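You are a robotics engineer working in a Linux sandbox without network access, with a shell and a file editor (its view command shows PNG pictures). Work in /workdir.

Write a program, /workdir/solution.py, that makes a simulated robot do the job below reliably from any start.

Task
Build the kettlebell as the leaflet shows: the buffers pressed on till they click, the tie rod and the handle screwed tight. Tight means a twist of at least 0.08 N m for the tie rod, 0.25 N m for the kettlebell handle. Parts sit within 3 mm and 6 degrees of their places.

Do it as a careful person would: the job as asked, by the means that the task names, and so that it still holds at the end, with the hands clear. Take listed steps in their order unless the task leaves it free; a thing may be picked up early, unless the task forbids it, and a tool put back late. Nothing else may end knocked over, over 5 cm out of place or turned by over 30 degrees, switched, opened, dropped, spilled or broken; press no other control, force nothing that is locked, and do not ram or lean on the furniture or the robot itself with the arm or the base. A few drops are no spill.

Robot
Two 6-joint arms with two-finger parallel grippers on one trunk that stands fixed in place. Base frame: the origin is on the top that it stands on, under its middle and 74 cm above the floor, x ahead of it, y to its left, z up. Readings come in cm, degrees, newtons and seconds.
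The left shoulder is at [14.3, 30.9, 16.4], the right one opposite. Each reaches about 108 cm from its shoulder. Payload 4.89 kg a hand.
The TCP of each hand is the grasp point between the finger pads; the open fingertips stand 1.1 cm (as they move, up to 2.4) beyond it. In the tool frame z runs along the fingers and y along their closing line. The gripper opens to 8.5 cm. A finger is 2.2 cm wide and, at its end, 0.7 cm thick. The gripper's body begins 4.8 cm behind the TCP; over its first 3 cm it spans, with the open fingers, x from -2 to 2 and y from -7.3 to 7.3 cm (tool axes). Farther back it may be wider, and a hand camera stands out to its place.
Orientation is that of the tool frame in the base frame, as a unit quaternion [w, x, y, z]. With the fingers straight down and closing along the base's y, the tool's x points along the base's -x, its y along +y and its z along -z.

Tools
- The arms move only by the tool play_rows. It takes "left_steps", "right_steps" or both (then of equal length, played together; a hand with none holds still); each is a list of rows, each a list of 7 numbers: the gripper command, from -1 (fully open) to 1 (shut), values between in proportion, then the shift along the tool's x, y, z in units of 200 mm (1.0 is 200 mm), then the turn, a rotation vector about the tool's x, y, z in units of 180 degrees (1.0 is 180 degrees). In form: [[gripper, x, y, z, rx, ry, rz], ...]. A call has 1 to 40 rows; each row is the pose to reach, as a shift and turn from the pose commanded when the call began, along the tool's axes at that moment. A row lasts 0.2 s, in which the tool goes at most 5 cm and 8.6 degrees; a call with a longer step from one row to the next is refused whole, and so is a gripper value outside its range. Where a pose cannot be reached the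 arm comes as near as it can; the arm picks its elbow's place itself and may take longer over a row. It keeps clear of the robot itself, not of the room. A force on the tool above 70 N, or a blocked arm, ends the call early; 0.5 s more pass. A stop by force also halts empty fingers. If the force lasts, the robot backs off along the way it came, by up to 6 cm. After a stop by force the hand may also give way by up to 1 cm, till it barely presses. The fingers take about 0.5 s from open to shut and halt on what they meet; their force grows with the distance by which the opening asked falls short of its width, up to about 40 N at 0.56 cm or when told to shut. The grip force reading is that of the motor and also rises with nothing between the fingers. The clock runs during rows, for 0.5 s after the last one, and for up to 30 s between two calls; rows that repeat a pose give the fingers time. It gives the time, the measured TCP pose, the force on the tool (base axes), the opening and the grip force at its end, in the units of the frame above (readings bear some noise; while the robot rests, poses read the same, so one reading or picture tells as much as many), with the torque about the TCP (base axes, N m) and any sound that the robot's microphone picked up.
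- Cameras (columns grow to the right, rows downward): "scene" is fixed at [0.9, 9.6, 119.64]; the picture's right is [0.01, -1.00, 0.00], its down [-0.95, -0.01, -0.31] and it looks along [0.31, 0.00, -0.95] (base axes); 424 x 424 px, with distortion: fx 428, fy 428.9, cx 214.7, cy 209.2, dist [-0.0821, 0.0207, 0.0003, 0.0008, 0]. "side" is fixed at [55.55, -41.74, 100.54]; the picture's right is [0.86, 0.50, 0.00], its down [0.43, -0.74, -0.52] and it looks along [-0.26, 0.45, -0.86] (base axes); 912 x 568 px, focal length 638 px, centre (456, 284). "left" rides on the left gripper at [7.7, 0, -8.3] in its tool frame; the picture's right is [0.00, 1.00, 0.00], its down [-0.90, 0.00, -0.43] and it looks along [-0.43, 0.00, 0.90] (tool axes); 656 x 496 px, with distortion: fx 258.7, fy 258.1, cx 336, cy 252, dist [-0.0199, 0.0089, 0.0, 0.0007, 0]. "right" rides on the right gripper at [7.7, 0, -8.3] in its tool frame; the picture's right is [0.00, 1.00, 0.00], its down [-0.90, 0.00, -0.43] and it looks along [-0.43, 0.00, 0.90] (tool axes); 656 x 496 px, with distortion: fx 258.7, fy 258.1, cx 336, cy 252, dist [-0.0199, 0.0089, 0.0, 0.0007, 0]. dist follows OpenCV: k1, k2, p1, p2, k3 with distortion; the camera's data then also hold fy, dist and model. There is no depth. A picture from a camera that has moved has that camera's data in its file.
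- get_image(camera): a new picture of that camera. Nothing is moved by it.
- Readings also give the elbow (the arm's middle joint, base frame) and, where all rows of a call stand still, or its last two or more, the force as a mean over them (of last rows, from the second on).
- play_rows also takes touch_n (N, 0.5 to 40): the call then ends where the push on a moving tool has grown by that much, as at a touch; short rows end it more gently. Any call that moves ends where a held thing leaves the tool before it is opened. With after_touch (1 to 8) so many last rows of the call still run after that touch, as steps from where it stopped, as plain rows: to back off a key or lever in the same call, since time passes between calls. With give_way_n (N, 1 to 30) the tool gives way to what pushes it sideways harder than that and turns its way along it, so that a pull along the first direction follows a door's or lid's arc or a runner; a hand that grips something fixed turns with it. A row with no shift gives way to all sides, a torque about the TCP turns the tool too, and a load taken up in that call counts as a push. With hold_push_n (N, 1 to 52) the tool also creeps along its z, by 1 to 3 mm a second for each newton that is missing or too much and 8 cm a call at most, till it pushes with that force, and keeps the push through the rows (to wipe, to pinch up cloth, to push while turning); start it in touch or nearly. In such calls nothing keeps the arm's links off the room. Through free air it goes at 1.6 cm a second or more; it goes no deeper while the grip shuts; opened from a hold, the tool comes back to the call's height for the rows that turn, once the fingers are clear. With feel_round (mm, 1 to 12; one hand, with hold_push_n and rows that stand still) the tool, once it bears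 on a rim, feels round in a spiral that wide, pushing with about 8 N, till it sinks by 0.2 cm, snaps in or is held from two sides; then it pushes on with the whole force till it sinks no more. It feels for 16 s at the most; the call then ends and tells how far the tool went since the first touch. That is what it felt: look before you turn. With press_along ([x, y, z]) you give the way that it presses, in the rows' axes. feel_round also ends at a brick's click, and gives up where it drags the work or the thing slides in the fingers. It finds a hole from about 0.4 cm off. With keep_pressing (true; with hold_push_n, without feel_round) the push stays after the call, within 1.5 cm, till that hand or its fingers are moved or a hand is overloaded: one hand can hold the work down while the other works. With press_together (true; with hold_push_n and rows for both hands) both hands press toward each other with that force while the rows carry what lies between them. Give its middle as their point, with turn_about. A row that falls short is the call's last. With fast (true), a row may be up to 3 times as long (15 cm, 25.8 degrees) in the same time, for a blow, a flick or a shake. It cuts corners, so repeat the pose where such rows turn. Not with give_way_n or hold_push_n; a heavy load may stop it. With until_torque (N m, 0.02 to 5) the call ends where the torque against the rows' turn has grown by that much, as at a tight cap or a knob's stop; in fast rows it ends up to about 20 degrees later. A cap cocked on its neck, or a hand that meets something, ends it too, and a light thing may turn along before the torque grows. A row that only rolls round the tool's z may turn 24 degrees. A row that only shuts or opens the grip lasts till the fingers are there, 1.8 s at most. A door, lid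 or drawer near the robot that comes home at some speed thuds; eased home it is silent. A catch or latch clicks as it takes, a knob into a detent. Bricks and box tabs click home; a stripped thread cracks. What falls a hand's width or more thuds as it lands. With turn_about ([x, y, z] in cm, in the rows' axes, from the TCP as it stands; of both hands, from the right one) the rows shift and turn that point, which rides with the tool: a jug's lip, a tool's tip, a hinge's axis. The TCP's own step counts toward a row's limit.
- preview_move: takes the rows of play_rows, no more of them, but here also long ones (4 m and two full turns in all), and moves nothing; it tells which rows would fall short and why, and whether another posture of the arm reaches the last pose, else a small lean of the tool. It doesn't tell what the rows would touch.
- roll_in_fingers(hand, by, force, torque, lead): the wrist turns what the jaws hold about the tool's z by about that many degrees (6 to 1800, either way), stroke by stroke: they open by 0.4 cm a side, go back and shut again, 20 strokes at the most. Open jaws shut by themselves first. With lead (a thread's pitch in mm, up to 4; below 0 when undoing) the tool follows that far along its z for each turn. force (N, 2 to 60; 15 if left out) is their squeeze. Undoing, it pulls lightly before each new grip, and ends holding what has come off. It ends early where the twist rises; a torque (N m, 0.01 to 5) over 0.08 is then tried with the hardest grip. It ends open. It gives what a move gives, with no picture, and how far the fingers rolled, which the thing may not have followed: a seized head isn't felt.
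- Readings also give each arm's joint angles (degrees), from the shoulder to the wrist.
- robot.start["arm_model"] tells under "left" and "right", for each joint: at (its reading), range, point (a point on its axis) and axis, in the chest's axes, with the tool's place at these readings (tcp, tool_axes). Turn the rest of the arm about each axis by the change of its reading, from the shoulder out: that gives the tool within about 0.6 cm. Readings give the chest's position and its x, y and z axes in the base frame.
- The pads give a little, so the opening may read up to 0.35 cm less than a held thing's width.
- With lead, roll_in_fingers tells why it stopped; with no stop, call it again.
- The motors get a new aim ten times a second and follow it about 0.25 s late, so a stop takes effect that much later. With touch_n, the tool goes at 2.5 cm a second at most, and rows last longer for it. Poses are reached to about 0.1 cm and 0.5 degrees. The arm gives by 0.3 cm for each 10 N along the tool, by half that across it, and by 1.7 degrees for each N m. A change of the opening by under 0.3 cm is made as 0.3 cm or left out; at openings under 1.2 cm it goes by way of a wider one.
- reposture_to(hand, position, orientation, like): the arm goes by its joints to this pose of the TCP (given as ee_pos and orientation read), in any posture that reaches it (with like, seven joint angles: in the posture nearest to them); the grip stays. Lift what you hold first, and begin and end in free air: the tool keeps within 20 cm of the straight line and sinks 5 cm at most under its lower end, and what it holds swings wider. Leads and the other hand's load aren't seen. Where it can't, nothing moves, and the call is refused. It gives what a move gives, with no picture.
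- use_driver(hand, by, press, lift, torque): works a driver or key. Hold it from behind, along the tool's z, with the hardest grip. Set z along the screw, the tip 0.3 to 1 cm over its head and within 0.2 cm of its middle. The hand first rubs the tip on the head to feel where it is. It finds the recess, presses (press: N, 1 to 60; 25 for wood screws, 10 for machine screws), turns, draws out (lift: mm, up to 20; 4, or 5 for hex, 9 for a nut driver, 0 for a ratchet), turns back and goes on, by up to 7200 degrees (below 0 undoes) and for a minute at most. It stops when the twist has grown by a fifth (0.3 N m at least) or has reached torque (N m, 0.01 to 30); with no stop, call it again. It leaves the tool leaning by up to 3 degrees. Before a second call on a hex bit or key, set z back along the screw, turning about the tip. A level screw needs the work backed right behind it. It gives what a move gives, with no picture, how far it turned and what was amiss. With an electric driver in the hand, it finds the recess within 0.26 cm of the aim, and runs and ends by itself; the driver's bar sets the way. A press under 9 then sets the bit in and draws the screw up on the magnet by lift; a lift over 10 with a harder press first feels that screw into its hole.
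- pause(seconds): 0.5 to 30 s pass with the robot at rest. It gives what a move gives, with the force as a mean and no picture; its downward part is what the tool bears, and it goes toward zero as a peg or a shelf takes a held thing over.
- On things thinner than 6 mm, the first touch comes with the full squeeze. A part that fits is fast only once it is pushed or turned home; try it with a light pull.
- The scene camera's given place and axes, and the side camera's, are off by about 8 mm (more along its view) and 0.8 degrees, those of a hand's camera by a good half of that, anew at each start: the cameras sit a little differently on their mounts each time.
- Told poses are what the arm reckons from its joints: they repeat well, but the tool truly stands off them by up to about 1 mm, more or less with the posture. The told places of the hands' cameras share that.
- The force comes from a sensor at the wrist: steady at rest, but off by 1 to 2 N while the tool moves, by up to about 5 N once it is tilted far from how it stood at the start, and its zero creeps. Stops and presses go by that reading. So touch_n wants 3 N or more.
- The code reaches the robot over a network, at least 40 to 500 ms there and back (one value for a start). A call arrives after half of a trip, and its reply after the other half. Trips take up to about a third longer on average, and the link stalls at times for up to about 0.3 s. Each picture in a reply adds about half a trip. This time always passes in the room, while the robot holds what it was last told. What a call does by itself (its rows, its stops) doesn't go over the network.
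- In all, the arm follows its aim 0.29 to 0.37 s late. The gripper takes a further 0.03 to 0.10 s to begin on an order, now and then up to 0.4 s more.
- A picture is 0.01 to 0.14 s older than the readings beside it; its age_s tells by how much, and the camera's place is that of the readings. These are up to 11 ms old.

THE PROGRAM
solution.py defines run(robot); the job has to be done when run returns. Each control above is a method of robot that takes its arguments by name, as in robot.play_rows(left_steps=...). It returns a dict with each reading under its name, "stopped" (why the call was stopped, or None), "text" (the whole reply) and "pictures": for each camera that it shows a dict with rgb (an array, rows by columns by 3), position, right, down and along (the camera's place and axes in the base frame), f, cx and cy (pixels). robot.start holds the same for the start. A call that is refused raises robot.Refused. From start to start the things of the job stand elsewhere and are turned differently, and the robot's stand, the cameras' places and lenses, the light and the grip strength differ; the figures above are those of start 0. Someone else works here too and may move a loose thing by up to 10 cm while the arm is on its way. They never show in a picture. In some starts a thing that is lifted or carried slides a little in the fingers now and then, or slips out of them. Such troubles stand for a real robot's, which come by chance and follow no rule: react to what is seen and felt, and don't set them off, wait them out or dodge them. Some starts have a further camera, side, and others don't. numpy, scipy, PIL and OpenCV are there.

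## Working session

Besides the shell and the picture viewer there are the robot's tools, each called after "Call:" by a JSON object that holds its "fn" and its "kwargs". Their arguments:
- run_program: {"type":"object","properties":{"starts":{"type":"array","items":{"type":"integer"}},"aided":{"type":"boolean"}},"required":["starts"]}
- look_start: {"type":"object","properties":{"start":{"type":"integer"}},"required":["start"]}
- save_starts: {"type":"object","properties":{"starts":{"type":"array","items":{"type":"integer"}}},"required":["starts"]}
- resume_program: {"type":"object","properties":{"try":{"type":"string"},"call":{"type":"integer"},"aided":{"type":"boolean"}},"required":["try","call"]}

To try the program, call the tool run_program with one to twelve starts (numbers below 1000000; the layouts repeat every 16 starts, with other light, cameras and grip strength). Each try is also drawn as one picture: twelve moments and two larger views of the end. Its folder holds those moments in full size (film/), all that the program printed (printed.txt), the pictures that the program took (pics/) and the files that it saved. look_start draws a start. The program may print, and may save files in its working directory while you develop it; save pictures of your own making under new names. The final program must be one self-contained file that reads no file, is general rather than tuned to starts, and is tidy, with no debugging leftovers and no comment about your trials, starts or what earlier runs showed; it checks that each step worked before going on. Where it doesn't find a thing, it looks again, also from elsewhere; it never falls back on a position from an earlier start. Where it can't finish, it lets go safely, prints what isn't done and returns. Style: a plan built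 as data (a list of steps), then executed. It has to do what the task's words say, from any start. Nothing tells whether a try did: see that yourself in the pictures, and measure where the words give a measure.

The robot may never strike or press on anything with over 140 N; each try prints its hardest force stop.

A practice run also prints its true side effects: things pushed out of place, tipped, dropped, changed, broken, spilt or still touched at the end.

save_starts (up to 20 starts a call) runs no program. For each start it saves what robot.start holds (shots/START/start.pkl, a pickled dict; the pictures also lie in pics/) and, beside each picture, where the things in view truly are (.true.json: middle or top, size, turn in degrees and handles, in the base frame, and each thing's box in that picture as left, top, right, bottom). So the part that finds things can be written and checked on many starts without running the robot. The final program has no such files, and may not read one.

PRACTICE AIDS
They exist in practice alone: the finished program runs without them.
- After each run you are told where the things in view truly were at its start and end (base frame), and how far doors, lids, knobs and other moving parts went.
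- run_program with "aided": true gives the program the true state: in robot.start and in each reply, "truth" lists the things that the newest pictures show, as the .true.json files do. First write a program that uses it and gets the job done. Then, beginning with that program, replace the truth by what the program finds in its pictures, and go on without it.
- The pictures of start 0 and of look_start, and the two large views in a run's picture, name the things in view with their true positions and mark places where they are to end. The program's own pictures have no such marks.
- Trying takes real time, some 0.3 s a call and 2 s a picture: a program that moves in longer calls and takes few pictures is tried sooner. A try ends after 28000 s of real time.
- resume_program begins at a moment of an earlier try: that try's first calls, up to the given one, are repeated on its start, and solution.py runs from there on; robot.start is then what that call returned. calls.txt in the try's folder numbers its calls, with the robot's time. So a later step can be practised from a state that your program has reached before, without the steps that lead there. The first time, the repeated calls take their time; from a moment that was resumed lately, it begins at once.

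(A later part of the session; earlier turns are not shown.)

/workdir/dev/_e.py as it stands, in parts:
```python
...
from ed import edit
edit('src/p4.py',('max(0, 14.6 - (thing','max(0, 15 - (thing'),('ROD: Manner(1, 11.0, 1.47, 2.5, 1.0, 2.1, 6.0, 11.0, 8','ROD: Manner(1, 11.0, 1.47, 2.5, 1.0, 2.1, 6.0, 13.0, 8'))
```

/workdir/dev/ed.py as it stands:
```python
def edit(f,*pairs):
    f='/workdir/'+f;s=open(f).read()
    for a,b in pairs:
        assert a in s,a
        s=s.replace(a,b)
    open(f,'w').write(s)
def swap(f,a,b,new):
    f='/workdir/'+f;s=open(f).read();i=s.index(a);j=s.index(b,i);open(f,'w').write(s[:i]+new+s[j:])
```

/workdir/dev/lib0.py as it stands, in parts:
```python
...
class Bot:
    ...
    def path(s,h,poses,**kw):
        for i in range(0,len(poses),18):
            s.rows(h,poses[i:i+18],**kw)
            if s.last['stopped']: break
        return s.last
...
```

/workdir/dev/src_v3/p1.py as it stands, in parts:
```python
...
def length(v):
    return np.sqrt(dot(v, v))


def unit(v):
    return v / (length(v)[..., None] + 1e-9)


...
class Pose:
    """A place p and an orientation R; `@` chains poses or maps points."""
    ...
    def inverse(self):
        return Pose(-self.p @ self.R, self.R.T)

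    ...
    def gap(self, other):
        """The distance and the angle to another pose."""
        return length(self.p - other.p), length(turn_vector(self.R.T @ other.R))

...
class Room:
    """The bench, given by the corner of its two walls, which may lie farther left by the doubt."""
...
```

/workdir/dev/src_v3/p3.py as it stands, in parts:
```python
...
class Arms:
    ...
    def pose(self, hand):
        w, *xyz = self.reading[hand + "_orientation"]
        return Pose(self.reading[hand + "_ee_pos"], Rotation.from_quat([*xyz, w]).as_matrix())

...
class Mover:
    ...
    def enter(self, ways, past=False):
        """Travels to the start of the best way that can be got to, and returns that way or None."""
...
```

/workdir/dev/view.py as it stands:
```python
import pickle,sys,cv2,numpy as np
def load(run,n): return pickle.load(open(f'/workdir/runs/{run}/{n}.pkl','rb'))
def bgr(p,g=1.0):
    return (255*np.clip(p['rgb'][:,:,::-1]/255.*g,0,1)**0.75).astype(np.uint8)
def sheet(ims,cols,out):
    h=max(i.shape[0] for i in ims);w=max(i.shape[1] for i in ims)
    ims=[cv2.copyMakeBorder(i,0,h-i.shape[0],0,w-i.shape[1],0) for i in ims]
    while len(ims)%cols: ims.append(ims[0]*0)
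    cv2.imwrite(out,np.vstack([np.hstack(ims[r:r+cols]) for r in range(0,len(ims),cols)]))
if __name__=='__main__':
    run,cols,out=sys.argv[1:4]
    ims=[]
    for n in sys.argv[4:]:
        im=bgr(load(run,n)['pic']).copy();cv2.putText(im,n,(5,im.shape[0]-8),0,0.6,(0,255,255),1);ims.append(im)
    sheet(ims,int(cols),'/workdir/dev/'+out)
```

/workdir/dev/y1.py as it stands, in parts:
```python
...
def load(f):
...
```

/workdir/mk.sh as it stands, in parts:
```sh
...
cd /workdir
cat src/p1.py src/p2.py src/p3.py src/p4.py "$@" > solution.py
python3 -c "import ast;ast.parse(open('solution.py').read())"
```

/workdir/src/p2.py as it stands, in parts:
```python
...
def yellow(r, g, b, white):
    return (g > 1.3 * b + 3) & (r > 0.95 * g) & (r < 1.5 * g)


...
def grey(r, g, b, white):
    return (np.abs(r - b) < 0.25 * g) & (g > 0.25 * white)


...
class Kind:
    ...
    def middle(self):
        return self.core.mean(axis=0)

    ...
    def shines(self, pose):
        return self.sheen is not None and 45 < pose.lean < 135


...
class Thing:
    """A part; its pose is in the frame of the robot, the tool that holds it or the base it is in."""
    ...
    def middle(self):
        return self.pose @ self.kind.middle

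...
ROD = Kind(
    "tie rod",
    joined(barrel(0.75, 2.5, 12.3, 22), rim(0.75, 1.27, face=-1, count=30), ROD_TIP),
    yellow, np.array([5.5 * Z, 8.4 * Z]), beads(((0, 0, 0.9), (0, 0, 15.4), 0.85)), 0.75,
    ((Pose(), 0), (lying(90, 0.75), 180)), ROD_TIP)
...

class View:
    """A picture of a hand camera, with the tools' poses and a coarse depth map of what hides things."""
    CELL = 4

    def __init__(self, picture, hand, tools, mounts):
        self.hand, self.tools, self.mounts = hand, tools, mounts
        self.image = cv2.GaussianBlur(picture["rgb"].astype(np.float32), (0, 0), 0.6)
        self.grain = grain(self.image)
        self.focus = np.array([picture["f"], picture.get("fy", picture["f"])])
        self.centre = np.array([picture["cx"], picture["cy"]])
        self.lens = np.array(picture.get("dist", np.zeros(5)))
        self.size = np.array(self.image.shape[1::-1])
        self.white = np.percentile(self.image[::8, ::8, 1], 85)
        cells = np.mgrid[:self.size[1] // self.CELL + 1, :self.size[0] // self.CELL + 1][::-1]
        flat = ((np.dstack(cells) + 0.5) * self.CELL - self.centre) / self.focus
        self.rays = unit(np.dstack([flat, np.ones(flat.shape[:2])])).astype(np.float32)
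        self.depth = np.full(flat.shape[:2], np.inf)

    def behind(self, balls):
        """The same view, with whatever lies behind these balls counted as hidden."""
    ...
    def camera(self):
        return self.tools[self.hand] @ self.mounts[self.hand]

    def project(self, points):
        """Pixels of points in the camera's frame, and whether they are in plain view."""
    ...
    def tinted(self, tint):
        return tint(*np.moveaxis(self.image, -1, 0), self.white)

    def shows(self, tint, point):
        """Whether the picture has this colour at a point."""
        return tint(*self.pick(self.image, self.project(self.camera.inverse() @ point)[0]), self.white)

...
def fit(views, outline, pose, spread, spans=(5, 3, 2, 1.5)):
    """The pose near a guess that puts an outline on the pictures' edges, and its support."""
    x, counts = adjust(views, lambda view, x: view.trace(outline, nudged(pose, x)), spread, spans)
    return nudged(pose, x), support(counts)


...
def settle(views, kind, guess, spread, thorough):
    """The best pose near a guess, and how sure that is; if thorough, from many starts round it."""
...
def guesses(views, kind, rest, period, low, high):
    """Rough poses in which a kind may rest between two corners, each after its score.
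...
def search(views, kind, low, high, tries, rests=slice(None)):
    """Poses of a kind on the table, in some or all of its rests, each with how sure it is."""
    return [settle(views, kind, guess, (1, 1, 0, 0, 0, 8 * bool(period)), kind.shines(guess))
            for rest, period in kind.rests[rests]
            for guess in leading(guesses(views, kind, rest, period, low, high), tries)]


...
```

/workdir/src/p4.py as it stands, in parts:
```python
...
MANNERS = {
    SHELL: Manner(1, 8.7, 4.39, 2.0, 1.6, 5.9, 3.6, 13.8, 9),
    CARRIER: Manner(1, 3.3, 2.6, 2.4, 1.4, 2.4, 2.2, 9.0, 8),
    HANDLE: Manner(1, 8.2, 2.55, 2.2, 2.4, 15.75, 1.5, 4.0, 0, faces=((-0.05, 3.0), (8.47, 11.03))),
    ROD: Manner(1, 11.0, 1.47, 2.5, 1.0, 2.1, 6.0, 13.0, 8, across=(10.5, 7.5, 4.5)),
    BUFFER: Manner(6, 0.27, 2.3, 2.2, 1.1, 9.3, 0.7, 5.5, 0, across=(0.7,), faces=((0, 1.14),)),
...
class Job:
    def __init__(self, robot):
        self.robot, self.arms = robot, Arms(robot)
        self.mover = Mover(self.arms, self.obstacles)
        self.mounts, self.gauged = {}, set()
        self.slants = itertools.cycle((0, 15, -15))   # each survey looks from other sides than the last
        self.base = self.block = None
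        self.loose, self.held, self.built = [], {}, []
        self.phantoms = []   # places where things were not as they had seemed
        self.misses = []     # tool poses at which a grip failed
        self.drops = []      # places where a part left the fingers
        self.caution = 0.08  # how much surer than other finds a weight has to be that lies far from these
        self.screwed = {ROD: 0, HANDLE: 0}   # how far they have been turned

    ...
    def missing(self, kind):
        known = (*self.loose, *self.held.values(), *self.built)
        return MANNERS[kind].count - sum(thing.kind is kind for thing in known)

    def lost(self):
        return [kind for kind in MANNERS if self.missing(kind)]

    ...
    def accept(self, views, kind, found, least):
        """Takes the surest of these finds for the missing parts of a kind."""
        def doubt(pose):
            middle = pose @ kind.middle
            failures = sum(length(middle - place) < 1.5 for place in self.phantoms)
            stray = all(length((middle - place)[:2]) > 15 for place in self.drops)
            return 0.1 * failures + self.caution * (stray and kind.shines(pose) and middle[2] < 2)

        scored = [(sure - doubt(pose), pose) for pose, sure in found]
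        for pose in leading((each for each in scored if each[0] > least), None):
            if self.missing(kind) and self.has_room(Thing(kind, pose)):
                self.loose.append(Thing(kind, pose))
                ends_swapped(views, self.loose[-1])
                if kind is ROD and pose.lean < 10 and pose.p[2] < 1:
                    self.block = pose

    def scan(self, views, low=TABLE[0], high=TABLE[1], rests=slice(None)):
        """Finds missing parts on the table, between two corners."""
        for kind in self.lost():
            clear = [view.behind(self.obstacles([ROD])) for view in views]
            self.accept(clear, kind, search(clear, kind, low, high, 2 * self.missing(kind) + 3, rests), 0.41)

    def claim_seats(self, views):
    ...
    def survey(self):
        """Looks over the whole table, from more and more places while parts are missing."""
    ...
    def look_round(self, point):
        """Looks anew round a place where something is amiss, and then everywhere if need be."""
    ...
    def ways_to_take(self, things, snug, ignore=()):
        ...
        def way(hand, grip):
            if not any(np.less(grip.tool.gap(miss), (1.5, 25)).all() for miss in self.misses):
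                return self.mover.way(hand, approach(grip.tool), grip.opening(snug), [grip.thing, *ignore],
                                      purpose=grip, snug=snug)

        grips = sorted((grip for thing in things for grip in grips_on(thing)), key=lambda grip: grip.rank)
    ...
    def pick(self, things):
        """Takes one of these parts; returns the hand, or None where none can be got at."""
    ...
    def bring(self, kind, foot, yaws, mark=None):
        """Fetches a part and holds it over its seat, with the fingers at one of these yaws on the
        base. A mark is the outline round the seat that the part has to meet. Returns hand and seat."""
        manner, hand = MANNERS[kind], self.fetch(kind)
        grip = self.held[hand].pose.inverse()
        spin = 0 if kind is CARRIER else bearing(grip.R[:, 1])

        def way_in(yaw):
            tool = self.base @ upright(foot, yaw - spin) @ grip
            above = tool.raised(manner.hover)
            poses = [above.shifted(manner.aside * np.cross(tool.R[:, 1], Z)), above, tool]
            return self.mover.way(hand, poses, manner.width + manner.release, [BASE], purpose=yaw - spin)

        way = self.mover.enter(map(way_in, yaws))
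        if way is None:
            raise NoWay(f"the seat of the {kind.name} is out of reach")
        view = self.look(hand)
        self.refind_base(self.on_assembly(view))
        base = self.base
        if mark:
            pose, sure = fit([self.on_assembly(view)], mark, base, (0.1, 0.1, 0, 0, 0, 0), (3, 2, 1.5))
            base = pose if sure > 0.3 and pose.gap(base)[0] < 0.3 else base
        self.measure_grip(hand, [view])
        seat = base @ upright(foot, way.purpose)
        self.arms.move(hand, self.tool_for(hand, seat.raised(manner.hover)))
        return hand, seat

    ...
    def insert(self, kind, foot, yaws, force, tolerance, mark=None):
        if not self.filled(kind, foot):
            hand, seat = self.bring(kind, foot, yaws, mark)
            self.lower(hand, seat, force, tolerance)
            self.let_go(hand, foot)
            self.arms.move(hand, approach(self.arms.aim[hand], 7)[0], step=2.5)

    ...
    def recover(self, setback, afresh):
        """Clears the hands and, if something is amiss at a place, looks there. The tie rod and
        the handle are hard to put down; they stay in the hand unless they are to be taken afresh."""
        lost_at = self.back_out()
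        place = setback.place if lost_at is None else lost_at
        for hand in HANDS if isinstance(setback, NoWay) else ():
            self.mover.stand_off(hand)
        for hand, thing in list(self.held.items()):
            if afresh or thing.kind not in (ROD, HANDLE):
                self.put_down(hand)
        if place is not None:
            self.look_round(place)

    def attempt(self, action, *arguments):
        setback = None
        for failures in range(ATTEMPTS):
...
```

View /workdir/dev/out.png

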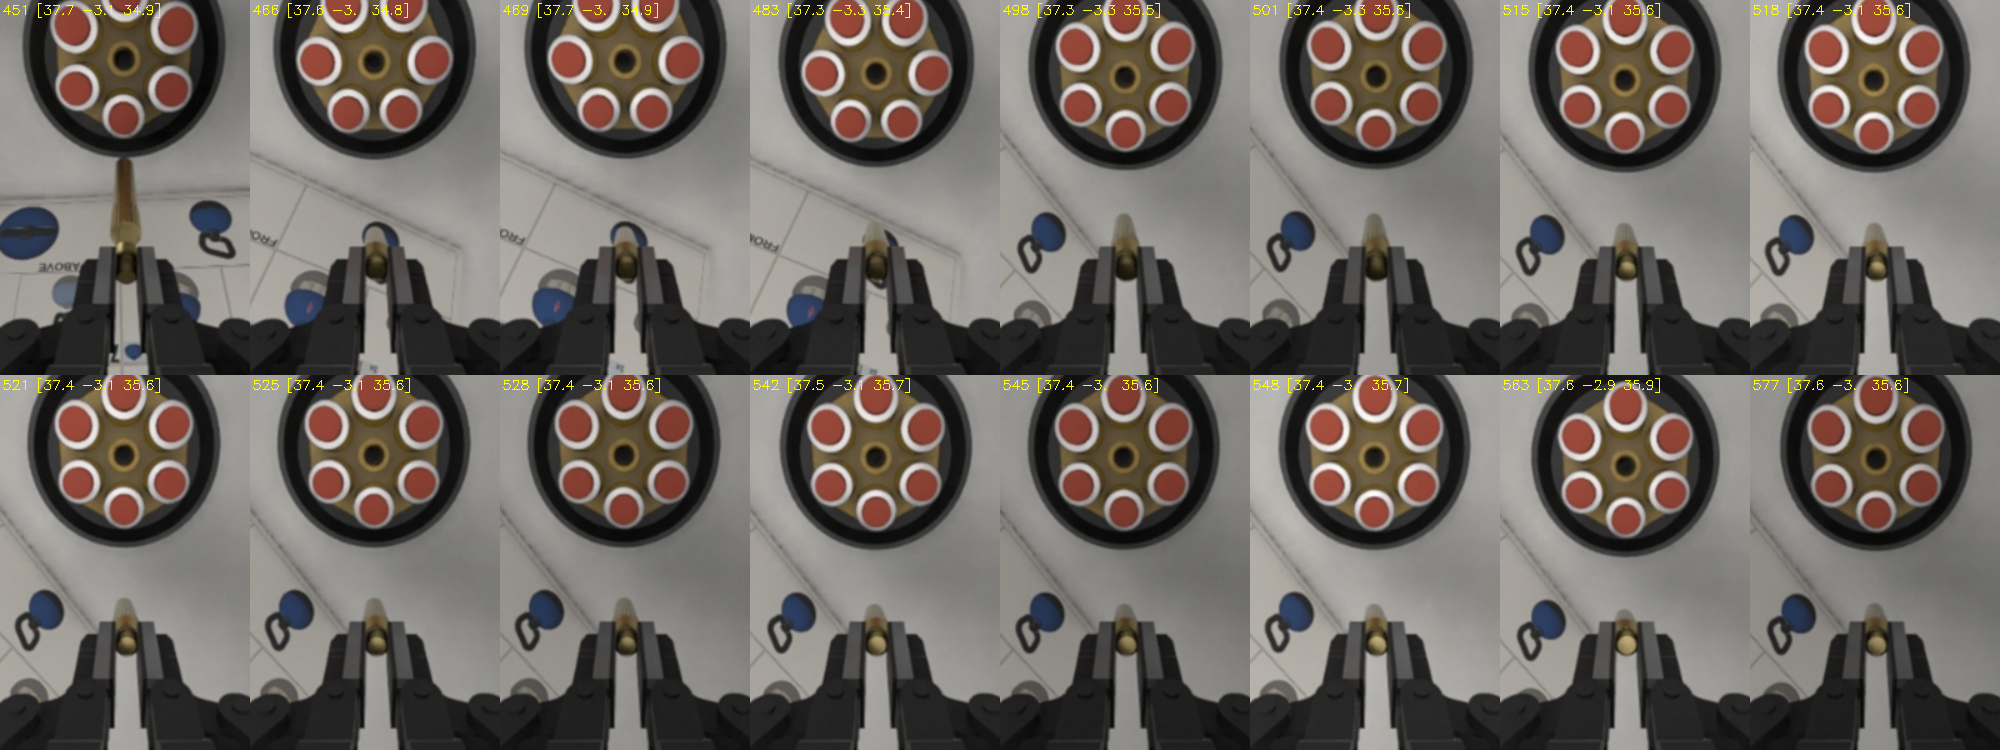

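```bash
cd /workdir && python3 dev/view.py 043_start79 3 out.png v69 v70 v71 v73 v74 v75 && cat > dev/y3.py <<'E'
from y1 import *
for trio in ((69,70,71),(73,74,75)):
    ds,vs=zip(*[load(f'/workdir/runs/043_start79/v{k}.pkl') for k in trio])
    old=Pose((30.5,-3.5,0))
    print(ds[0]['state']['block'][0])
    for v in (*[[v] for v in vs],list(vs)):
        p,s=settle(v,ROD,old,(1,1,0,0,0,0),False);print(trio,len(v),p.p,s,[x.shows(yellow,old@c) for x in v for c in ROD.core],[x.project(x.camera.inverse()@(old@c))[1] for x in v for c in ROD.core])
    print([(round(a,2),b.p.round(1)) for a,b in sorted(guesses(list(vs),ROD,Pose(),0,(23,-19),(51,8)),key=lambda e:-e[0])[:10]])
E
cd dev && python3 y3.py
```

```text
[30.52 -3.5   0.  ]
(69, 70, 71) 1 [30.46 -3.46  0.  ] 0.5833333333333334 [np.False_, np.False_] [np.True_, np.True_]
(69, 70, 71) 1 [30.51 -3.5   0.  ] 0.6774193548387096 [np.False_, np.True_] [np.True_, np.True_]
(69, 70, 71) 1 [30.46 -3.49  0.  ] 0.6082474226804123 [np.True_, np.False_] [np.True_, np.True_]
(69, 70, 71) 3 [30.48 -3.5   0.  ] 0.6814814814814815 [np.False_, np.False_, np.False_, np.True_, np.True_, np.False_] [np.True_, np.True_, np.True_, np.True_, np.True_, np.True_]
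[(np.float64(0.11), array([32.5,  7. ,  0. ])), (np.float64(0.1), array([37.5,  6.5,  0. ]))]
[32.64 11.83  0.  ]
(73, 74, 75) 1 [30.56 -3.45  0.  ] 0.7040816326530612 [np.True_, np.False_] [np.True_, np.True_]
(73, 74, 75) 1 [30.53 -3.46  0.  ] 0.6804123711340206 [np.True_, np.True_] [np.True_, np.True_]
(73, 74, 75) 1 [30.47 -3.47  0.  ] 0.5913978494623656 [np.False_, np.True_] [np.True_, np.True_]
(73, 74, 75) 3 [30.54 -3.46  0.  ] 0.6886446886446886 [np.True_, np.False_, np.True_, np.True_, np.False_, np.True_] [np.True_, np.True_, np.True_, np.True_, np.True_, np.True_]
[]
```

View /workdir/dev/out.png

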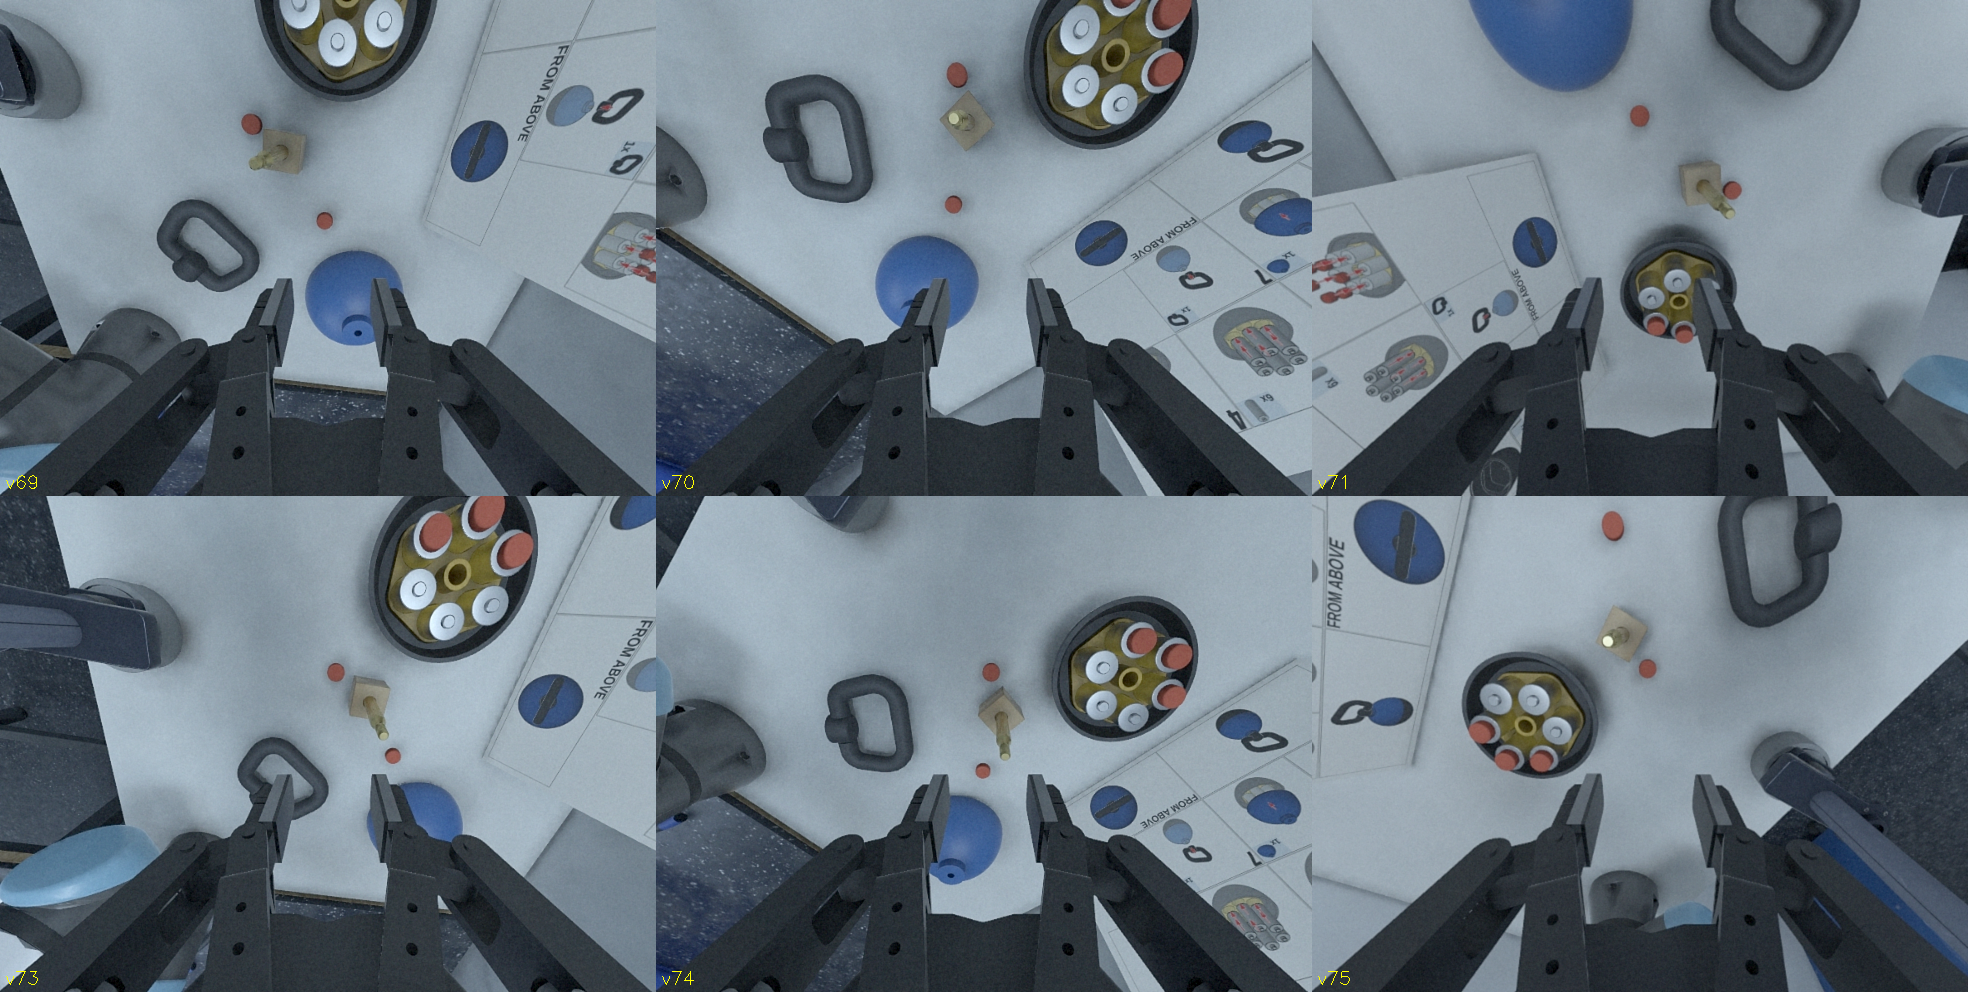

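```bash
cd /workdir && ls runs | awk -F_ '{print $1}' | uniq -c | tr '\n' ' '; for r in runs/0{28,31,43}_*; do echo -n "$(ls $r/v*.pkl 2>/dev/null | wc -l) "; done; cat > dev/y4.py <<'E'
from y1 import *
import os
K={k.name:k for k in MANNERS}
out=[]
for run in sorted(glob.glob('/workdir/runs/0[2-4]*_start*')):
    fs=sorted(glob.glob(run+'/v*.pkl'),key=lambda f:int(f.split('/v')[-1][:-4]))
    if len(fs)<60: continue
    st=None
    for f in fs[15:40]:
        s=pickle.load(open(f,'rb'))['state']
        if len(s['loose'])+len(s['held'])>=15 and not s['built']: st=s;break
    if st is None: continue
    things=[Thing(K[n],Pose(*p)) for n,p in st['loose']]
    for f in fs[:22]:
        d=pickle.load(open(f,'rb'))
        if d['state']['loose']: break
        d['state']['mounts']=st['mounts']
        pickle.dump(d,open('/tmp/t.pkl','wb'));d,v=load('/tmp/t.pkl')
        im=v.image[::8,::8].reshape(-1,3);lo,hi=np.percentile(im[:,1],(65,90));w=np.median(im[(im[:,1]>=lo)&(im[:,1]<=hi)],axis=0)
        for t in things:
            vv=v.behind(np.vstack([o.balls for o in things if o is not t]))
            px,seen=vv.project(vv.camera.inverse()@(t.pose@t.kind.core))
            for c in v.pick(v.image,px)[seen]: out.append((os.path.basename(run),d['hand'],t.kind.name,c,w,v.white))
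pickle.dump(out,open('/workdir/dev/colours.pkl','wb'));print(len(out),len({o[0] for o in out}))
E
cd dev && time python3 y4.py
```

```text
      1 002       1 003       1 004       1 005       1 006       1 007       1 008       1 009       1 010       1 011       1 012       1 013       1 014       8 015       8 016       1 017       1 018       4 019       1 020       1 021       4 022       1 023       1 024       8 025       8 026       8 027       9 028       1 029       1 030      12 031      12 032       4 033       1 034       1 035       1 036       1 037       1 038       1 039       1 040       1 041       1 042      12 043 104 94 103 119 104 100 94 114 101 101 108 108 92 98 115 104 100 93 103 120 113 95 95 115 96 101 95 96 103 100 106 105 93 35103 64
real	3m1.024s
user	2m50.960s
sys	0m2.841s
```

```bash
cd /workdir/dev && cat > y5.py <<'E'
from y1 import *
from collections import defaultdict
O=pickle.load(open('colours.pkl','rb'))
K={k.name:k for k in MANNERS}
W=defaultdict(list)
for r,h,n,c,w,wh in O: W[r,h].append(w/w[1])
W2=np.array([np.median(x,0) for x in W.values()]);print('cast r/g,b/g pct',np.percentile(W2[:,0],(0,5,50,95,100)),np.percentile(W2[:,2],(0,5,50,95,100)),'within-run sd',np.mean([np.std(x,0) for x in W.values()],0), np.max([np.std(x,0) for x in W.values()],0))
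def table(n,f,label):
    G=defaultdict(list)
    for r,h,m,c,w,wh in O:
        if m==n: G[r,h].append(f(c,w,wh))
    a=np.array([np.mean(x) for x in G.values() if len(x)>=6]);print(f'{n:8} {label:12} n{len(a)} pass pct 0,2,10,50:',np.percentile(a,(0,2,10,50)))
for n,k in K.items():
    table(n,lambda c,w,wh:k.tint(*c,wh),'raw')
    table(n,lambda c,w,wh:k.tint(*(c*w[1]/w),wh),'balanced')
for n in ('tie rod','carrier'):
    C=np.array([c*w[1]/w for r,h,m,c,w,wh in O if m==n]);print(n,'g/b',np.percentile(C[:,1]/C[:,2],(1,5,10,25,50,90)),'r/g',np.percentile(C[:,0]/C[:,1],(1,5,10,25,50,90,99)))
for t in (1.3,1.25,1.2,1.15):
    table('tie rod',lambda c,w,wh:(lambda r,g,b:(g>t*b+3)&(r>0.95*g)&(r<1.5*g))(*(c*w[1]/w)),f'bal {t}')
E
python3 y5.py
```

```text
cast r/g,b/g pct [0.88 0.94 0.99 1.04 1.15] [0.93 0.96 1.01 1.05 1.08] within-run sd [0. 0. 0.] [0.   0.   0.01]
shell    raw          n128 pass pct 0,2,10,50: [0.78 0.84 0.88 0.94]
shell    balanced     n128 pass pct 0,2,10,50: [0.78 0.86 0.89 0.93]
carrier  raw          n128 pass pct 0,2,10,50: [0.84 0.94 0.97 1.  ]
carrier  balanced     n128 pass pct 0,2,10,50: [0.84 0.95 0.97 1.  ]
handle   raw          n128 pass pct 0,2,10,50: [0.96 0.96 0.99 1.  ]
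handle   balanced     n128 pass pct 0,2,10,50: [0.96 0.96 0.99 1.  ]
tie rod  raw          n128 pass pct 0,2,10,50: [0.9  0.91 0.95 1.  ]
tie rod  balanced     n128 pass pct 0,2,10,50: [0.91 0.95 0.96 1.  ]
buffer   raw          n128 pass pct 0,2,10,50: [0.94 0.95 0.96 1.  ]
buffer   balanced     n128 pass pct 0,2,10,50: [0.94 0.95 0.96 1.  ]
weight   raw          n128 pass pct 0,2,10,50: [0.63 0.9  0.93 1.  ]
weight   balanced     n128 pass pct 0,2,10,50: [0.89 0.91 0.93 1.  ]
tie rod g/b [1.36 1.45 1.48 1.53 1.63 1.89] r/g [1.12 1.13 1.14 1.15 1.2  1.3  1.34]
carrier g/b [1.63 1.7  1.76 1.93 2.13 2.65] r/g [1.17 1.18 1.19 1.2  1.21 1.27 1.48]
tie rod  bal 1.3      n128 pass pct 0,2,10,50: [0.91 0.95 0.96 1.  ]
tie rod  bal 1.25     n128 pass pct 0,2,10,50: [0.95 0.96 1.   1.  ]
tie rod  bal 1.2      n128 pass pct 0,2,10,50: [1. 1. 1. 1.]
tie rod  bal 1.15     n128 pass pct 0,2,10,50: [1. 1. 1. 1.]
```

```bash
cd /workdir/dev && cat > y6.py <<'E'
from y1 import *
for k in (69,70,71,73,74,75):
    d,v=load(f'/workdir/runs/043_start79/v{k}.pkl')
    im=v.image[::8,::8].reshape(-1,3);lo,hi=np.percentile(im[:,1],(65,90));w=np.median(im[(im[:,1]>=lo)&(im[:,1]<=hi)],axis=0)
    P=Pose((30.5,-3.5,0))@ROD.core
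    c=v.pick(v.image,v.project(v.camera.inverse()@P)[0]);ray=unit(v.camera.p-P[0])
    b=c*w[1]/w
    print(k,'white',w,'angle to axis',round(math.degrees(math.acos(ray[2]))),'raw g/b',(c[:,1]-3)/c[:,2],'r/g',c[:,0]/c[:,1],'| bal',(b[:,1]-3)/b[:,2],b[:,0]/b[:,1])
E
python3 y6.py; ls; cat t10.py | head -40
```

```text
69 white [131.   148.69 160.77] angle to axis 12 raw g/b [1.24 1.17] r/g [0.99 0.98] | bal [1.34 1.26] [1.12 1.12]
70 white [131.84 149.47 161.58] angle to axis 5 raw g/b [1.29 1.34] r/g [1.   0.99] | bal [1.39 1.44] [1.14 1.12]
71 white [125.22 140.05 151.39] angle to axis 17 raw g/b [1.39 1.25] r/g [1.09 0.99] | bal [1.51 1.35] [1.22 1.11]
73 white [135.91 154.8  168.06] angle to axis 17 raw g/b [1.45 1.27] r/g [1.15 1.05] | bal [1.58 1.38] [1.31 1.19]
74 white [131.94 149.64 161.34] angle to axis 19 raw g/b [1.44 1.32] r/g [1.11 1.07] | bal [1.55 1.43] [1.26 1.22]
75 white [133.51 148.82 160.24] angle to axis 6 raw g/b [1.22 1.34] r/g [1.01 0.97] | bal [1.32 1.44] [1.12 1.09]
_e.py
_res.py
a.png
b.png
b1.py
c.png
c1.py
colours.pkl
dig.py
e1.py
e10.py
e2.py
e3.py
e4.py
e5.py
e6.py
e7.py
e8.py
e9.py
ed.py
f1.txt
f2.txt
f3.txt
fake.py
g1.py
g2.py
h1.py
hands.png
hook.py
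kin_check.py
lay.py
lay0.pkl
lay1.pkl
lay10.pkl
lay11.pkl
lay12.pkl
lay13.pkl
lay14.pkl
lay15.pkl
lay2.pkl
lay3.pkl
lay4.pkl
lay5.pkl
lay6.pkl
lay7.pkl
lay8.pkl
lay9.pkl
leaf0.png
lib0.py
log.txt
m1.py
m10.py
m2.py
m3.py
m4.py
m5.py
m6.py
m7.py
m8.py
m9.py
m9l.npy
m9r.npy
mounts.pkl
o1.txt
o2.txt
off.py
out.png
resume.py
rnd.py
rnd2.py
s1.py
scenes.png
sheet.py
short.sh
sides.png
src_v1
src_v2
src_v3
sup.py
t1.py
t10.py
t11.py
t12.py
t13.py
t14.py
t15.py
t2.py
t3.py
t4.py
t5.py
t6.py
t7.py
t8.py
t9.py
u1.py
u10.py
u11.py
u12.py
u2.py
u3.py
u4.py
u5.py
u6.py
u7.py
u8.py
u9.py
v1.py
v2.py
v3.py
v4.py
v5.py
v6.py
v7.py
v8.py
v9.py
view.py
vis0.py
w1.py
w2.py
w3.py
w4.py
w5.py
w6.py
w7.py
w8.png
w8.py
w9.py
x_cfg.py
x_drop.py
x_f1.py
x_f2.py
x_shell.py
x_shell2.py
y1.py
y2.py
y3.py
y4.py
y5.py
y6.py
from off import *
class R: start={h+k:v for h in HANDS for k,v in {'_width':8.5,'_ee_pos':[30,0,30],'_orientation':[0,0,1,0],'_joint angles':[0,-15,0,95,80,90,0]}.items()}
def job_for(s,cache=True):
    job=Job(R);f=f'/workdir/dev/lay{s}.pkl'
    import os
    if not(cache and os.path.exists(f)):
        V,M=cal(s);S=[v for n,v in V.items() if n!='r2' and int(n[1:])<(8 if n[0]=='r' else 6)]
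        job.find_base(S);job.mover.room=Room(bench_corner(S),0);job.scan(S)
        pickle.dump((job.base.__dict__,job.block.__dict__,job.mover.room.corner,[(t.kind.name,t.pose.__dict__) for t in job.loose]),open(f,'wb'))
    b,k,c,L=pickle.load(open(f,'rb'));K={k.name:k for k in MANNERS}
    job.base=Pose(**b);job.block=Pose(**k);job.mover.room=Room(c,0);job.loose=[Thing(K[n],Pose(**p)) for n,p in L];job.mover.floor=10
    return job
if __name__=='__main__':
  for s in map(int,sys.argv[1:] or range(16)):
    t=time.time();job=job_for(s);line=f'{s} miss {[k.name for k in MANNERS if job.missing(k)]} '
    T=things(s);line+=str([(t.kind.name,t.middle.round()) for t in job.loose if t.kind is not HANDLE and min(length(t.pose.p[:2]-u['centre'][:2]) for u in T if u['name']==NAMES[t.kind.name])>.5])
    for kind in [CARRIER]+[WEIGHT]*6+[BUFFER]*6+[ROD,SHELL,HANDLE]:
        try: L=[t for t in job.loose if t.kind is kind];th,h,g=job.choose_grip(L) or job.choose_neighbour(L)
        except Setback as e: line+=f' !{kind.name}{e.place[:2].round()}';continue
        if th.kind is not kind: line+=' aside:'+th.kind.name;th=L[0]
        line+=f' {kind.name[0]}{h[0].upper()}'+(f'({180-g.lean:.0f} at {th.pose.p[:2].round()})' if g.lean<175 and kind is not HANDLE else '')+(f'{180-(th.pose@g).lean:.0f}' if kind is HANDLE else '')
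        job.loose.remove(th);k=job.count(kind);job.built.append(Thing(kind,Pose((SEATS[k] if kind in(WEIGHT,BUFFER) else 0)+MANNERS[kind].seat*Z)))
    print(line,'%.0fs'%(time.time()-t),flush=True)
```

```bash
cd /workdir && cp -r src dev/src_v4 && python3 - <<'E'
import sys; sys.path.insert(0,'dev')
from ed import edit
edit('src/p2.py',
("(g > 1.3 * b + 3) & (r > 0.95 * g) & (r < 1.5 * g)","(g > 1.2 * b + 3) & (r > 0.95 * g) & (r < 1.5 * g)"),
("""class View:
""",'''def colour_cast(image):
    """The factors that make the table, which fills most of a picture's bright parts, a plain grey."""
    pixels = image[::8, ::8].reshape(-1, 3)
    low, high = np.percentile(pixels[:, 1], (65, 90))
    table = np.median(pixels[(pixels[:, 1] >= low) & (pixels[:, 1] <= high)], axis=0) + 1
    return (table[1] / table).clip(0.8, 1.25)


class View:
'''),
("""        self.white = np.percentile(self.image[::8, ::8, 1], 85)
""","""        self.colours = self.image * colour_cast(self.image)
        self.white = np.percentile(self.image[::8, ::8, 1], 85)
"""),
("tint(*np.moveaxis(self.image, -1, 0), self.white)","tint(*np.moveaxis(self.colours, -1, 0), self.white)"),
("tint(*self.pick(self.image, self.project","tint(*self.pick(self.colours, self.project"))
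edit('src/p4.py',
("""        self.caution = 0.08 ""","""        self.balked = None   # the hand that could not get to the next seat
        self.caution = 0.08 """),
("""            return 0.1 * failures + self.caution * (stray and kind.shines(pose) and middle[2] < 2)
""","""            unheld = kind is ROD and pose.lean < 10 and pose.gap(self.block or pose)[0] > 1.5
            return (0.1 * failures + 0.2 * (unheld and pose.p[2] < 1)
                    + self.caution * (stray and kind.shines(pose) and middle[2] < 2))
"""),
("""            self.accept(clear, kind, search(clear, kind, low, high, 2 * self.missing(kind) + 3, rests), 0.41)
""","""            found = search(clear, kind, low, high, 2 * self.missing(kind) + 3, rests)
            if kind is ROD and self.block:
                found.append(fit(clear, ROD.outline, self.block, (0.2, 0.2, 0, 0, 0, 0)))
            self.accept(clear, kind, found, 0.41)
"""),
("""                                      purpose=grip, snug=snug)
""","""                                      cost=10 * (hand == self.balked), purpose=grip, snug=snug)
"""),
("""        way = self.mover.enter(map(way_in, yaws))
        if way is None:
""","""        way = self.mover.enter(map(way_in, yaws))
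        self.balked = None if way else hand
        if way is None:
"""),
("""        if place is not None:
            self.look_round(place)
""","""        if place is not None:
            self.look_round(place)
        elif afresh and isinstance(setback, NoWay):   # what bars the way may not truly be there
            self.survey()
"""))
E
cat dev/off.py | head -40; cat dev/rnd2.py; cat dev/resume.py
```

```text
import sys,glob,pickle,time;sys.path.insert(0,'/workdir/dev')
exec(''.join(open(f'/workdir/src/{p}.py').read() for p in('p1','p2','p3','p4')))
from lay import things
from view import sheet
np.set_printoptions(precision=3,suppress=True,linewidth=200)
def rd_pose(r,h):
    w,*xyz=r[h+'_orientation'];return Pose(r[h+'_ee_pos'],Rotation.from_quat([*xyz,w]).as_matrix())
def cam_pose(p): return Pose(p['position'],Rotation.from_matrix(np.c_[p['right'],p['down'],p['along']]).as_matrix())
NOM=Pose((7.68,0,-8.31),turn([0,-25.49,0])@about(2,90))
def mkview(f,mounts,hand=None):
    d=pickle.load(open(f,'rb'));r=d['read'];h=hand or d['hand']
    tools={k:rd_pose(r,k) for k in HANDS}
    scr=np.vstack([MAST]+[arm_balls(k,np.delete(r[k+'_joint angles'],2),np.vstack([PALM,finger_balls(r[k+'_width'])]))[0] for k in HANDS])
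    v=View(d['pic'],h,tools,mounts).behind(scr);v.name=f.split('/')[-1][:-4];v.read=r;v.pic=d['pic'];return v
def survey(s):
    run=f'/workdir/runs/{"015" if s<8 else "016"}_start{s}';mounts={h:NOM for h in HANDS}
    return {v.name:v for v in (mkview(f,mounts) for f in sorted(glob.glob(run+'/[rl]*.pkl')))},mounts
def show(v,items,g=1.2,zoom=1,centre=None,half=100,mask=False):
    im=v.image
    if mask: im=im.copy();m=cv2.resize((v.depth<1e5).astype(np.uint8),None,fx=4,fy=4,interpolation=0)[:496,:656]>0;im[m,0]+=60
    o=np.zeros(2) if centre is None else v.project(v.camera.inverse()@np.array(centre,float))[0]-half
    size=(int(656*zoom),int(496*zoom)) if centre is None else (int(2*half*zoom),)*2
    im=cv2.warpAffine(im,np.array([[zoom,0,-o[0]*zoom],[0,zoom,-o[1]*zoom]],float),size,flags=cv2.INTER_CUBIC)
    im=(255*np.clip(im[:,:,::-1]/255*g,0,1)**0.7).astype(np.uint8).copy()
    for outline,pose in items:
        px,n,seen=v.trace(outline,pose);off,found=v.edges(px,n,1.5)
        for q,ok in zip((px[seen]-o)*zoom,(found&(abs(off)<.8))[seen]): cv2.circle(im,(int(round(q[0])),int(round(q[1]))),1 if zoom>1.5 else 0,(0,255,0) if ok else (0,0,255),-1)
    cv2.putText(im,getattr(v,'name',''),(3,14),0,0.5,(0,255,255),1)
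    return im
def cal(s):
    V,M=survey(s)
    for h,(p,R) in pickle.load(open('/workdir/dev/mounts.pkl','rb'))[s].items(): M[h]=Pose(p,R)
    return V,M
NAMES={'base':'kettlebell base','carrier':'weight carrier','weight':'steel weight','buffer':'rubber buffer','tie rod':'tie rod','shell':'top shell','handle':'handle'}
KINDS={k.name:k for k in MANNERS}
def job_at(run,n):
    """The job as it was when view n was taken, and the view."""
    run=glob.glob(f'/workdir/runs/{run}*')[0];d=pickle.load(open(f'{run}/v{n}.pkl','rb'));s=d['state']
    class R: start=d['read']
    job=Job(R);P=lambda p:p and Pose(*p)
"""Whole plan with a few things moved by up to 10 cm."""
from fake import *
for seed in (range(int(sys.argv[1]),int(sys.argv[2])) if sys.argv[1]!='-' else map(int,sys.argv[2:])):
    rng=np.random.default_rng(seed);s=seed%16;info=[]
    def change(job):
        for kind in (HANDLE,SHELL,CARRIER,WEIGHT,BUFFER):
            if rng.random()<.4: continue
            T=[t for t in job.loose if t.kind is kind];t=T[rng.integers(len(T))];job.loose.remove(t)
            while 1:
                new=Thing(kind,upright(t.middle*[1,1,0]+rng.uniform(0,10)*heading(rng.uniform(0,360)),rng.uniform(-20,20))@t.pose.shifted(-t.middle*[1,1,0]))
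                B=new.balls[None];p=new.middle
                if ball_gaps(B,np.vstack([job.obstacles(),*job.mover.fixed.values()]))[0]>.3 and job.mover.room.gaps(B).min()>0 and length((p-job.base.p)[:2])>8 and -6<p[0] and p[1]>-58: break
            job.loose.append(new);info.append(kind.name[0]+str(p[:2].round(0)))
    job,res=dry(s,change);print(seed,*info,res,flush=True)
"""resume.py RUN STEPNAME_REGEX [extra.py]: builds a solution.py that goes on from that step of a run."""
import sys,glob,re,pickle,base64,subprocess
d=glob.glob(f'/workdir/runs/{sys.argv[1]}*')[0]
steps=[l for l in open(d+'/log.txt') if l.startswith('=====')]
i=next(k for k,l in enumerate(steps) if re.search(sys.argv[2],l));call=int(steps[i].split()[-1])
blob=base64.b64encode(open(f'{d}/state{call}.pkl','rb').read()).decode()
open('/workdir/dev/_res.py','w').write(f'''
import base64
_init = Job.__init__
def _init2(job, robot):
    _init(job, robot)
    s, grip = pickle.loads(base64.b64decode("{blob}")); K = {{k.name: k for k in MANNERS}}; P = lambda p: p and Pose(*p)
    job.base, job.block = P(s["base"]), P(s["block"]); job.mover.room = Room(*s["room"]); job.mover.floor = s["floor"]
    job.loose = [Thing(K[k], P(p)) for k, p in s["loose"]]; job.built = [Thing(K[k], P(p)) for k, p in s["built"]]
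    job.mounts.update({{h: P(m) for h, m in s["mounts"].items()}}); job.gauged = set(HANDS); job.arms.grip = grip; job.arms.clicks = job.count(BUFFER)
Job.__init__ = _init2
PLAN = PLAN[{i}:]
''')
subprocess.run(['/workdir/mk.sh','dev/hook.py','dev/_res.py',*['dev/'+f for f in sys.argv[3:]]],check=True)
print('try',d.split('/')[-1],'call',call,steps[i])
```

```bash
cd /workdir && python3 - <<'E'
import sys; sys.path.insert(0,'dev')
from ed import edit,swap
swap('src/p4.py','''        def doubt(pose):
            middle''','''        scored = [(sure''','''        def needs_block(pose):
            return kind is ROD and pose.lean < 10 and pose.p[2] < 1

        def doubt(pose):
            middle = pose @ kind.middle
            failures = sum(length(middle - place) < 1.5 for place in self.phantoms)
            off_block = needs_block(pose) and pose.gap(self.block or pose)[0] > 1.5
            stray = all(length((middle - place)[:2]) > 15 for place in self.drops)
            rolled_far = stray and kind.shines(pose) and middle[2] < 2
            return 0.1 * failures + 0.2 * off_block + self.caution * rolled_far

''')
edit('src/p4.py',("if kind is ROD and pose.lean < 10 and pose.p[2] < 1:\n                    self.block","if needs_block(pose):\n                    self.block"))
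E
./mk.sh; sed -n 40,60p dev/off.py
cat > dev/y7.py <<'E'
"""The survey's scan on saved pictures, against what the run believed; and the fit at the empty block."""
from y1 import *
import os,time
K={k.name:k for k in MANNERS}
part=int(sys.argv[1])
for run in sorted(glob.glob('/workdir/runs/0[2-4]*_start*'))[part::2]:
    fs=sorted(glob.glob(run+'/v*.pkl'),key=lambda f:int(f.split('/v')[-1][:-4]))
    if len(fs)<60: continue
    D=[pickle.load(open(f,'rb')) for f in fs]
    st=next((d['state'] for d in D if len(d['state']['loose'])+len(d['state']['held'])>=15 and not d['state']['built']),None)
    if st is None: continue
    def mk(d):
        d['state']['mounts']=st['mounts'];pickle.dump(d,open(f'/tmp/t{part}.pkl','wb'));return load(f'/tmp/t{part}.pkl')[1]
    V=[mk(d) for d in D[:26] if not d['state']['loose'] and d['read'][d['hand']+'_ee_pos'][2]>34]
    class R: start=D[0]['read']
    job=Job(R);job.base=Pose(*st['base']);job.mover.room=Room(*st['room'])
    t=time.time();job.scan(V,rests=slice(1));job.scan(V,rests=slice(1,None));t=time.time()-t
    old=[Thing(K[n],Pose(*p)) for n,p in st['loose']]
    odd=[(a.kind.name,a.middle.round(0)) for a in job.loose if not any(b.kind is a.kind and length(a.middle-b.middle)<0.6 for b in old)]
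    block=Pose(*st['block']);E=[]
    for d in D:
        if any(n=='tie rod' for n,_ in d['state']['built']):
            v=mk(d);p,s=fit([v],ROD.outline,block,(0.2,0.2,0,0,0,0));E.append(s)
    print(os.path.basename(run),len(V),'lost',[k.name for k in job.lost()],'odd',odd,f'{t:.0f}s empty block max {max(E,default=0):.2f}',flush=True)
E
cd dev && (python3 y7.py 0 > o1.txt 2>&1 & python3 y7.py 1 > o2.txt 2>&1; wait); cat o1.txt o2.txt | sort
```

```text
    job=Job(R);P=lambda p:p and Pose(*p)
    job.base,job.block=P(s['base']),P(s['block']);job.mover.room=Room(*s['room']);job.mover.floor=s['floor']
    job.loose=[Thing(KINDS[k],P(p)) for k,p in s['loose']];job.built=[Thing(KINDS[k],P(p)) for k,p in s['built']]
    for h,(k,p) in s['held'].items(): job.hold(h,Thing(KINDS[k],P(p)))
    job.mounts.update({h:P(m) for h,m in s['mounts'].items()})
    return job,mkview(f'{run}/v{n}.pkl',job.mounts)
022_start1 12 lost [] odd [] 6s empty block max 0.32
022_start2 12 lost [] odd [] 6s empty block max 0.00
022_start5 12 lost [] odd [] 6s empty block max 0.23
022_start6 12 lost [] odd [] 6s empty block max 0.29
025_start23 12 lost [] odd [] 6s empty block max 0.00
025_start24 12 lost [] odd [] 6s empty block max 0.67
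025_start26 12 lost [] odd [] 6s empty block max 0.61
025_start27 12 lost [] odd [] 6s empty block max 0.43
025_start28 12 lost [] odd [] 6s empty block max 0.59
025_start29 12 lost [] odd [] 6s empty block max 0.36
025_start30 12 lost [] odd [] 6s empty block max 0.00
025_start31 12 lost [] odd [] 6s empty block max 0.36
026_start17 12 lost [] odd [] 6s empty block max 0.38
026_start18 12 lost [] odd [] 6s empty block max 0.74
026_start21 12 lost [] odd [] 6s empty block max 0.59
026_start22 12 lost [] odd [] 6s empty block max 0.30
026_start23 12 lost [] odd [] 6s empty block max 0.23
026_start24 12 lost [] odd [] 6s empty block max 0.72
026_start25 12 lost [] odd [] 6s empty block max 0.61
026_start30 11 lost [] odd [] 5s empty block max 0.39
027_start32 12 lost [] odd [] 6s empty block max 0.39
027_start33 12 lost [] odd [] 6s empty block max 0.33
027_start34 12 lost [] odd [] 6s empty block max 0.52
027_start35 12 lost [] odd [] 6s empty block max 0.31
027_start36 12 lost [] odd [] 6s empty block max 0.49
027_start37 12 lost [] odd [] 6s empty block max 0.63
027_start38 11 lost [] odd [] 6s empty block max 0.39
027_start39 11 lost [] odd [] 6s empty block max 0.28
028_start32 12 lost [] odd [] 6s empty block max 0.36
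028_start40 12 lost [] odd [] 6s empty block max 0.74
028_start41 12 lost [] odd [] 6s empty block max 0.65
028_start42 12 lost [] odd [('weight', array([42., 26.,  3.]))] 6s empty block max 0.70
028_start43 12 lost [] odd [] 6s empty block max 0.29
028_start44 12 lost [] odd [] 6s empty block max 0.56
028_start45 12 lost [] odd [] 6s empty block max 0.35
028_start46 26 lost [] odd [] 13s empty block max 0.29
028_start47 12 lost [] odd [] 6s empty block max 0.32
031_start48 12 lost [] odd [] 6s empty block max 0.38
031_start49 12 lost [] odd [] 6s empty block max 0.44
031_start50 12 lost [] odd [] 6s empty block max 0.65
031_start51 11 lost [] odd [] 6s empty block max 0.39
031_start52 12 lost [] odd [] 5s empty block max 0.47
031_start53 12 lost [] odd [] 6s empty block max 0.63
031_start54 12 lost [] odd [] 6s empty block max 0.36
031_start55 12 lost [] odd [] 6s empty block max 0.25
031_start56 12 lost [] odd [] 6s empty block max 0.40
031_start57 12 lost [] odd [] 6s empty block max 0.74
031_start58 12 lost [] odd [] 6s empty block max 0.70
031_start59 12 lost [] odd [] 6s empty block max 0.33
033_start61 12 lost [] odd [] 7s empty block max 0.26
033_start62 11 lost [] odd [] 6s empty block max 0.42
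033_start64 12 lost [] odd [] 6s empty block max 0.43
033_start69 12 lost [] odd [] 7s empty block max 0.74
043_start72 12 lost [] odd [] 6s empty block max 0.68
043_start73 12 lost [] odd [] 7s empty block max 0.38
043_start74 12 lost [] odd [('weight', array([42., 26.,  3.]))] 6s empty block max 0.65
043_start75 12 lost [] odd [] 6s empty block max 0.36
043_start76 12 lost [] odd [] 7s empty block max 0.38
043_start77 12 lost [] odd [] 7s empty block max 0.29
043_start78 12 lost [] odd [] 6s empty block max 0.36
043_start79 12 lost [] odd [] 6s empty block max 0.00
043_start80 12 lost [] odd [] 7s empty block max 0.38
043_start81 12 lost [] odd [] 6s empty block max 0.35
043_start82 12 lost [] odd [] 7s empty block max 0.46
043_start83 11 lost [] odd [] 6s empty block max 0.65
```

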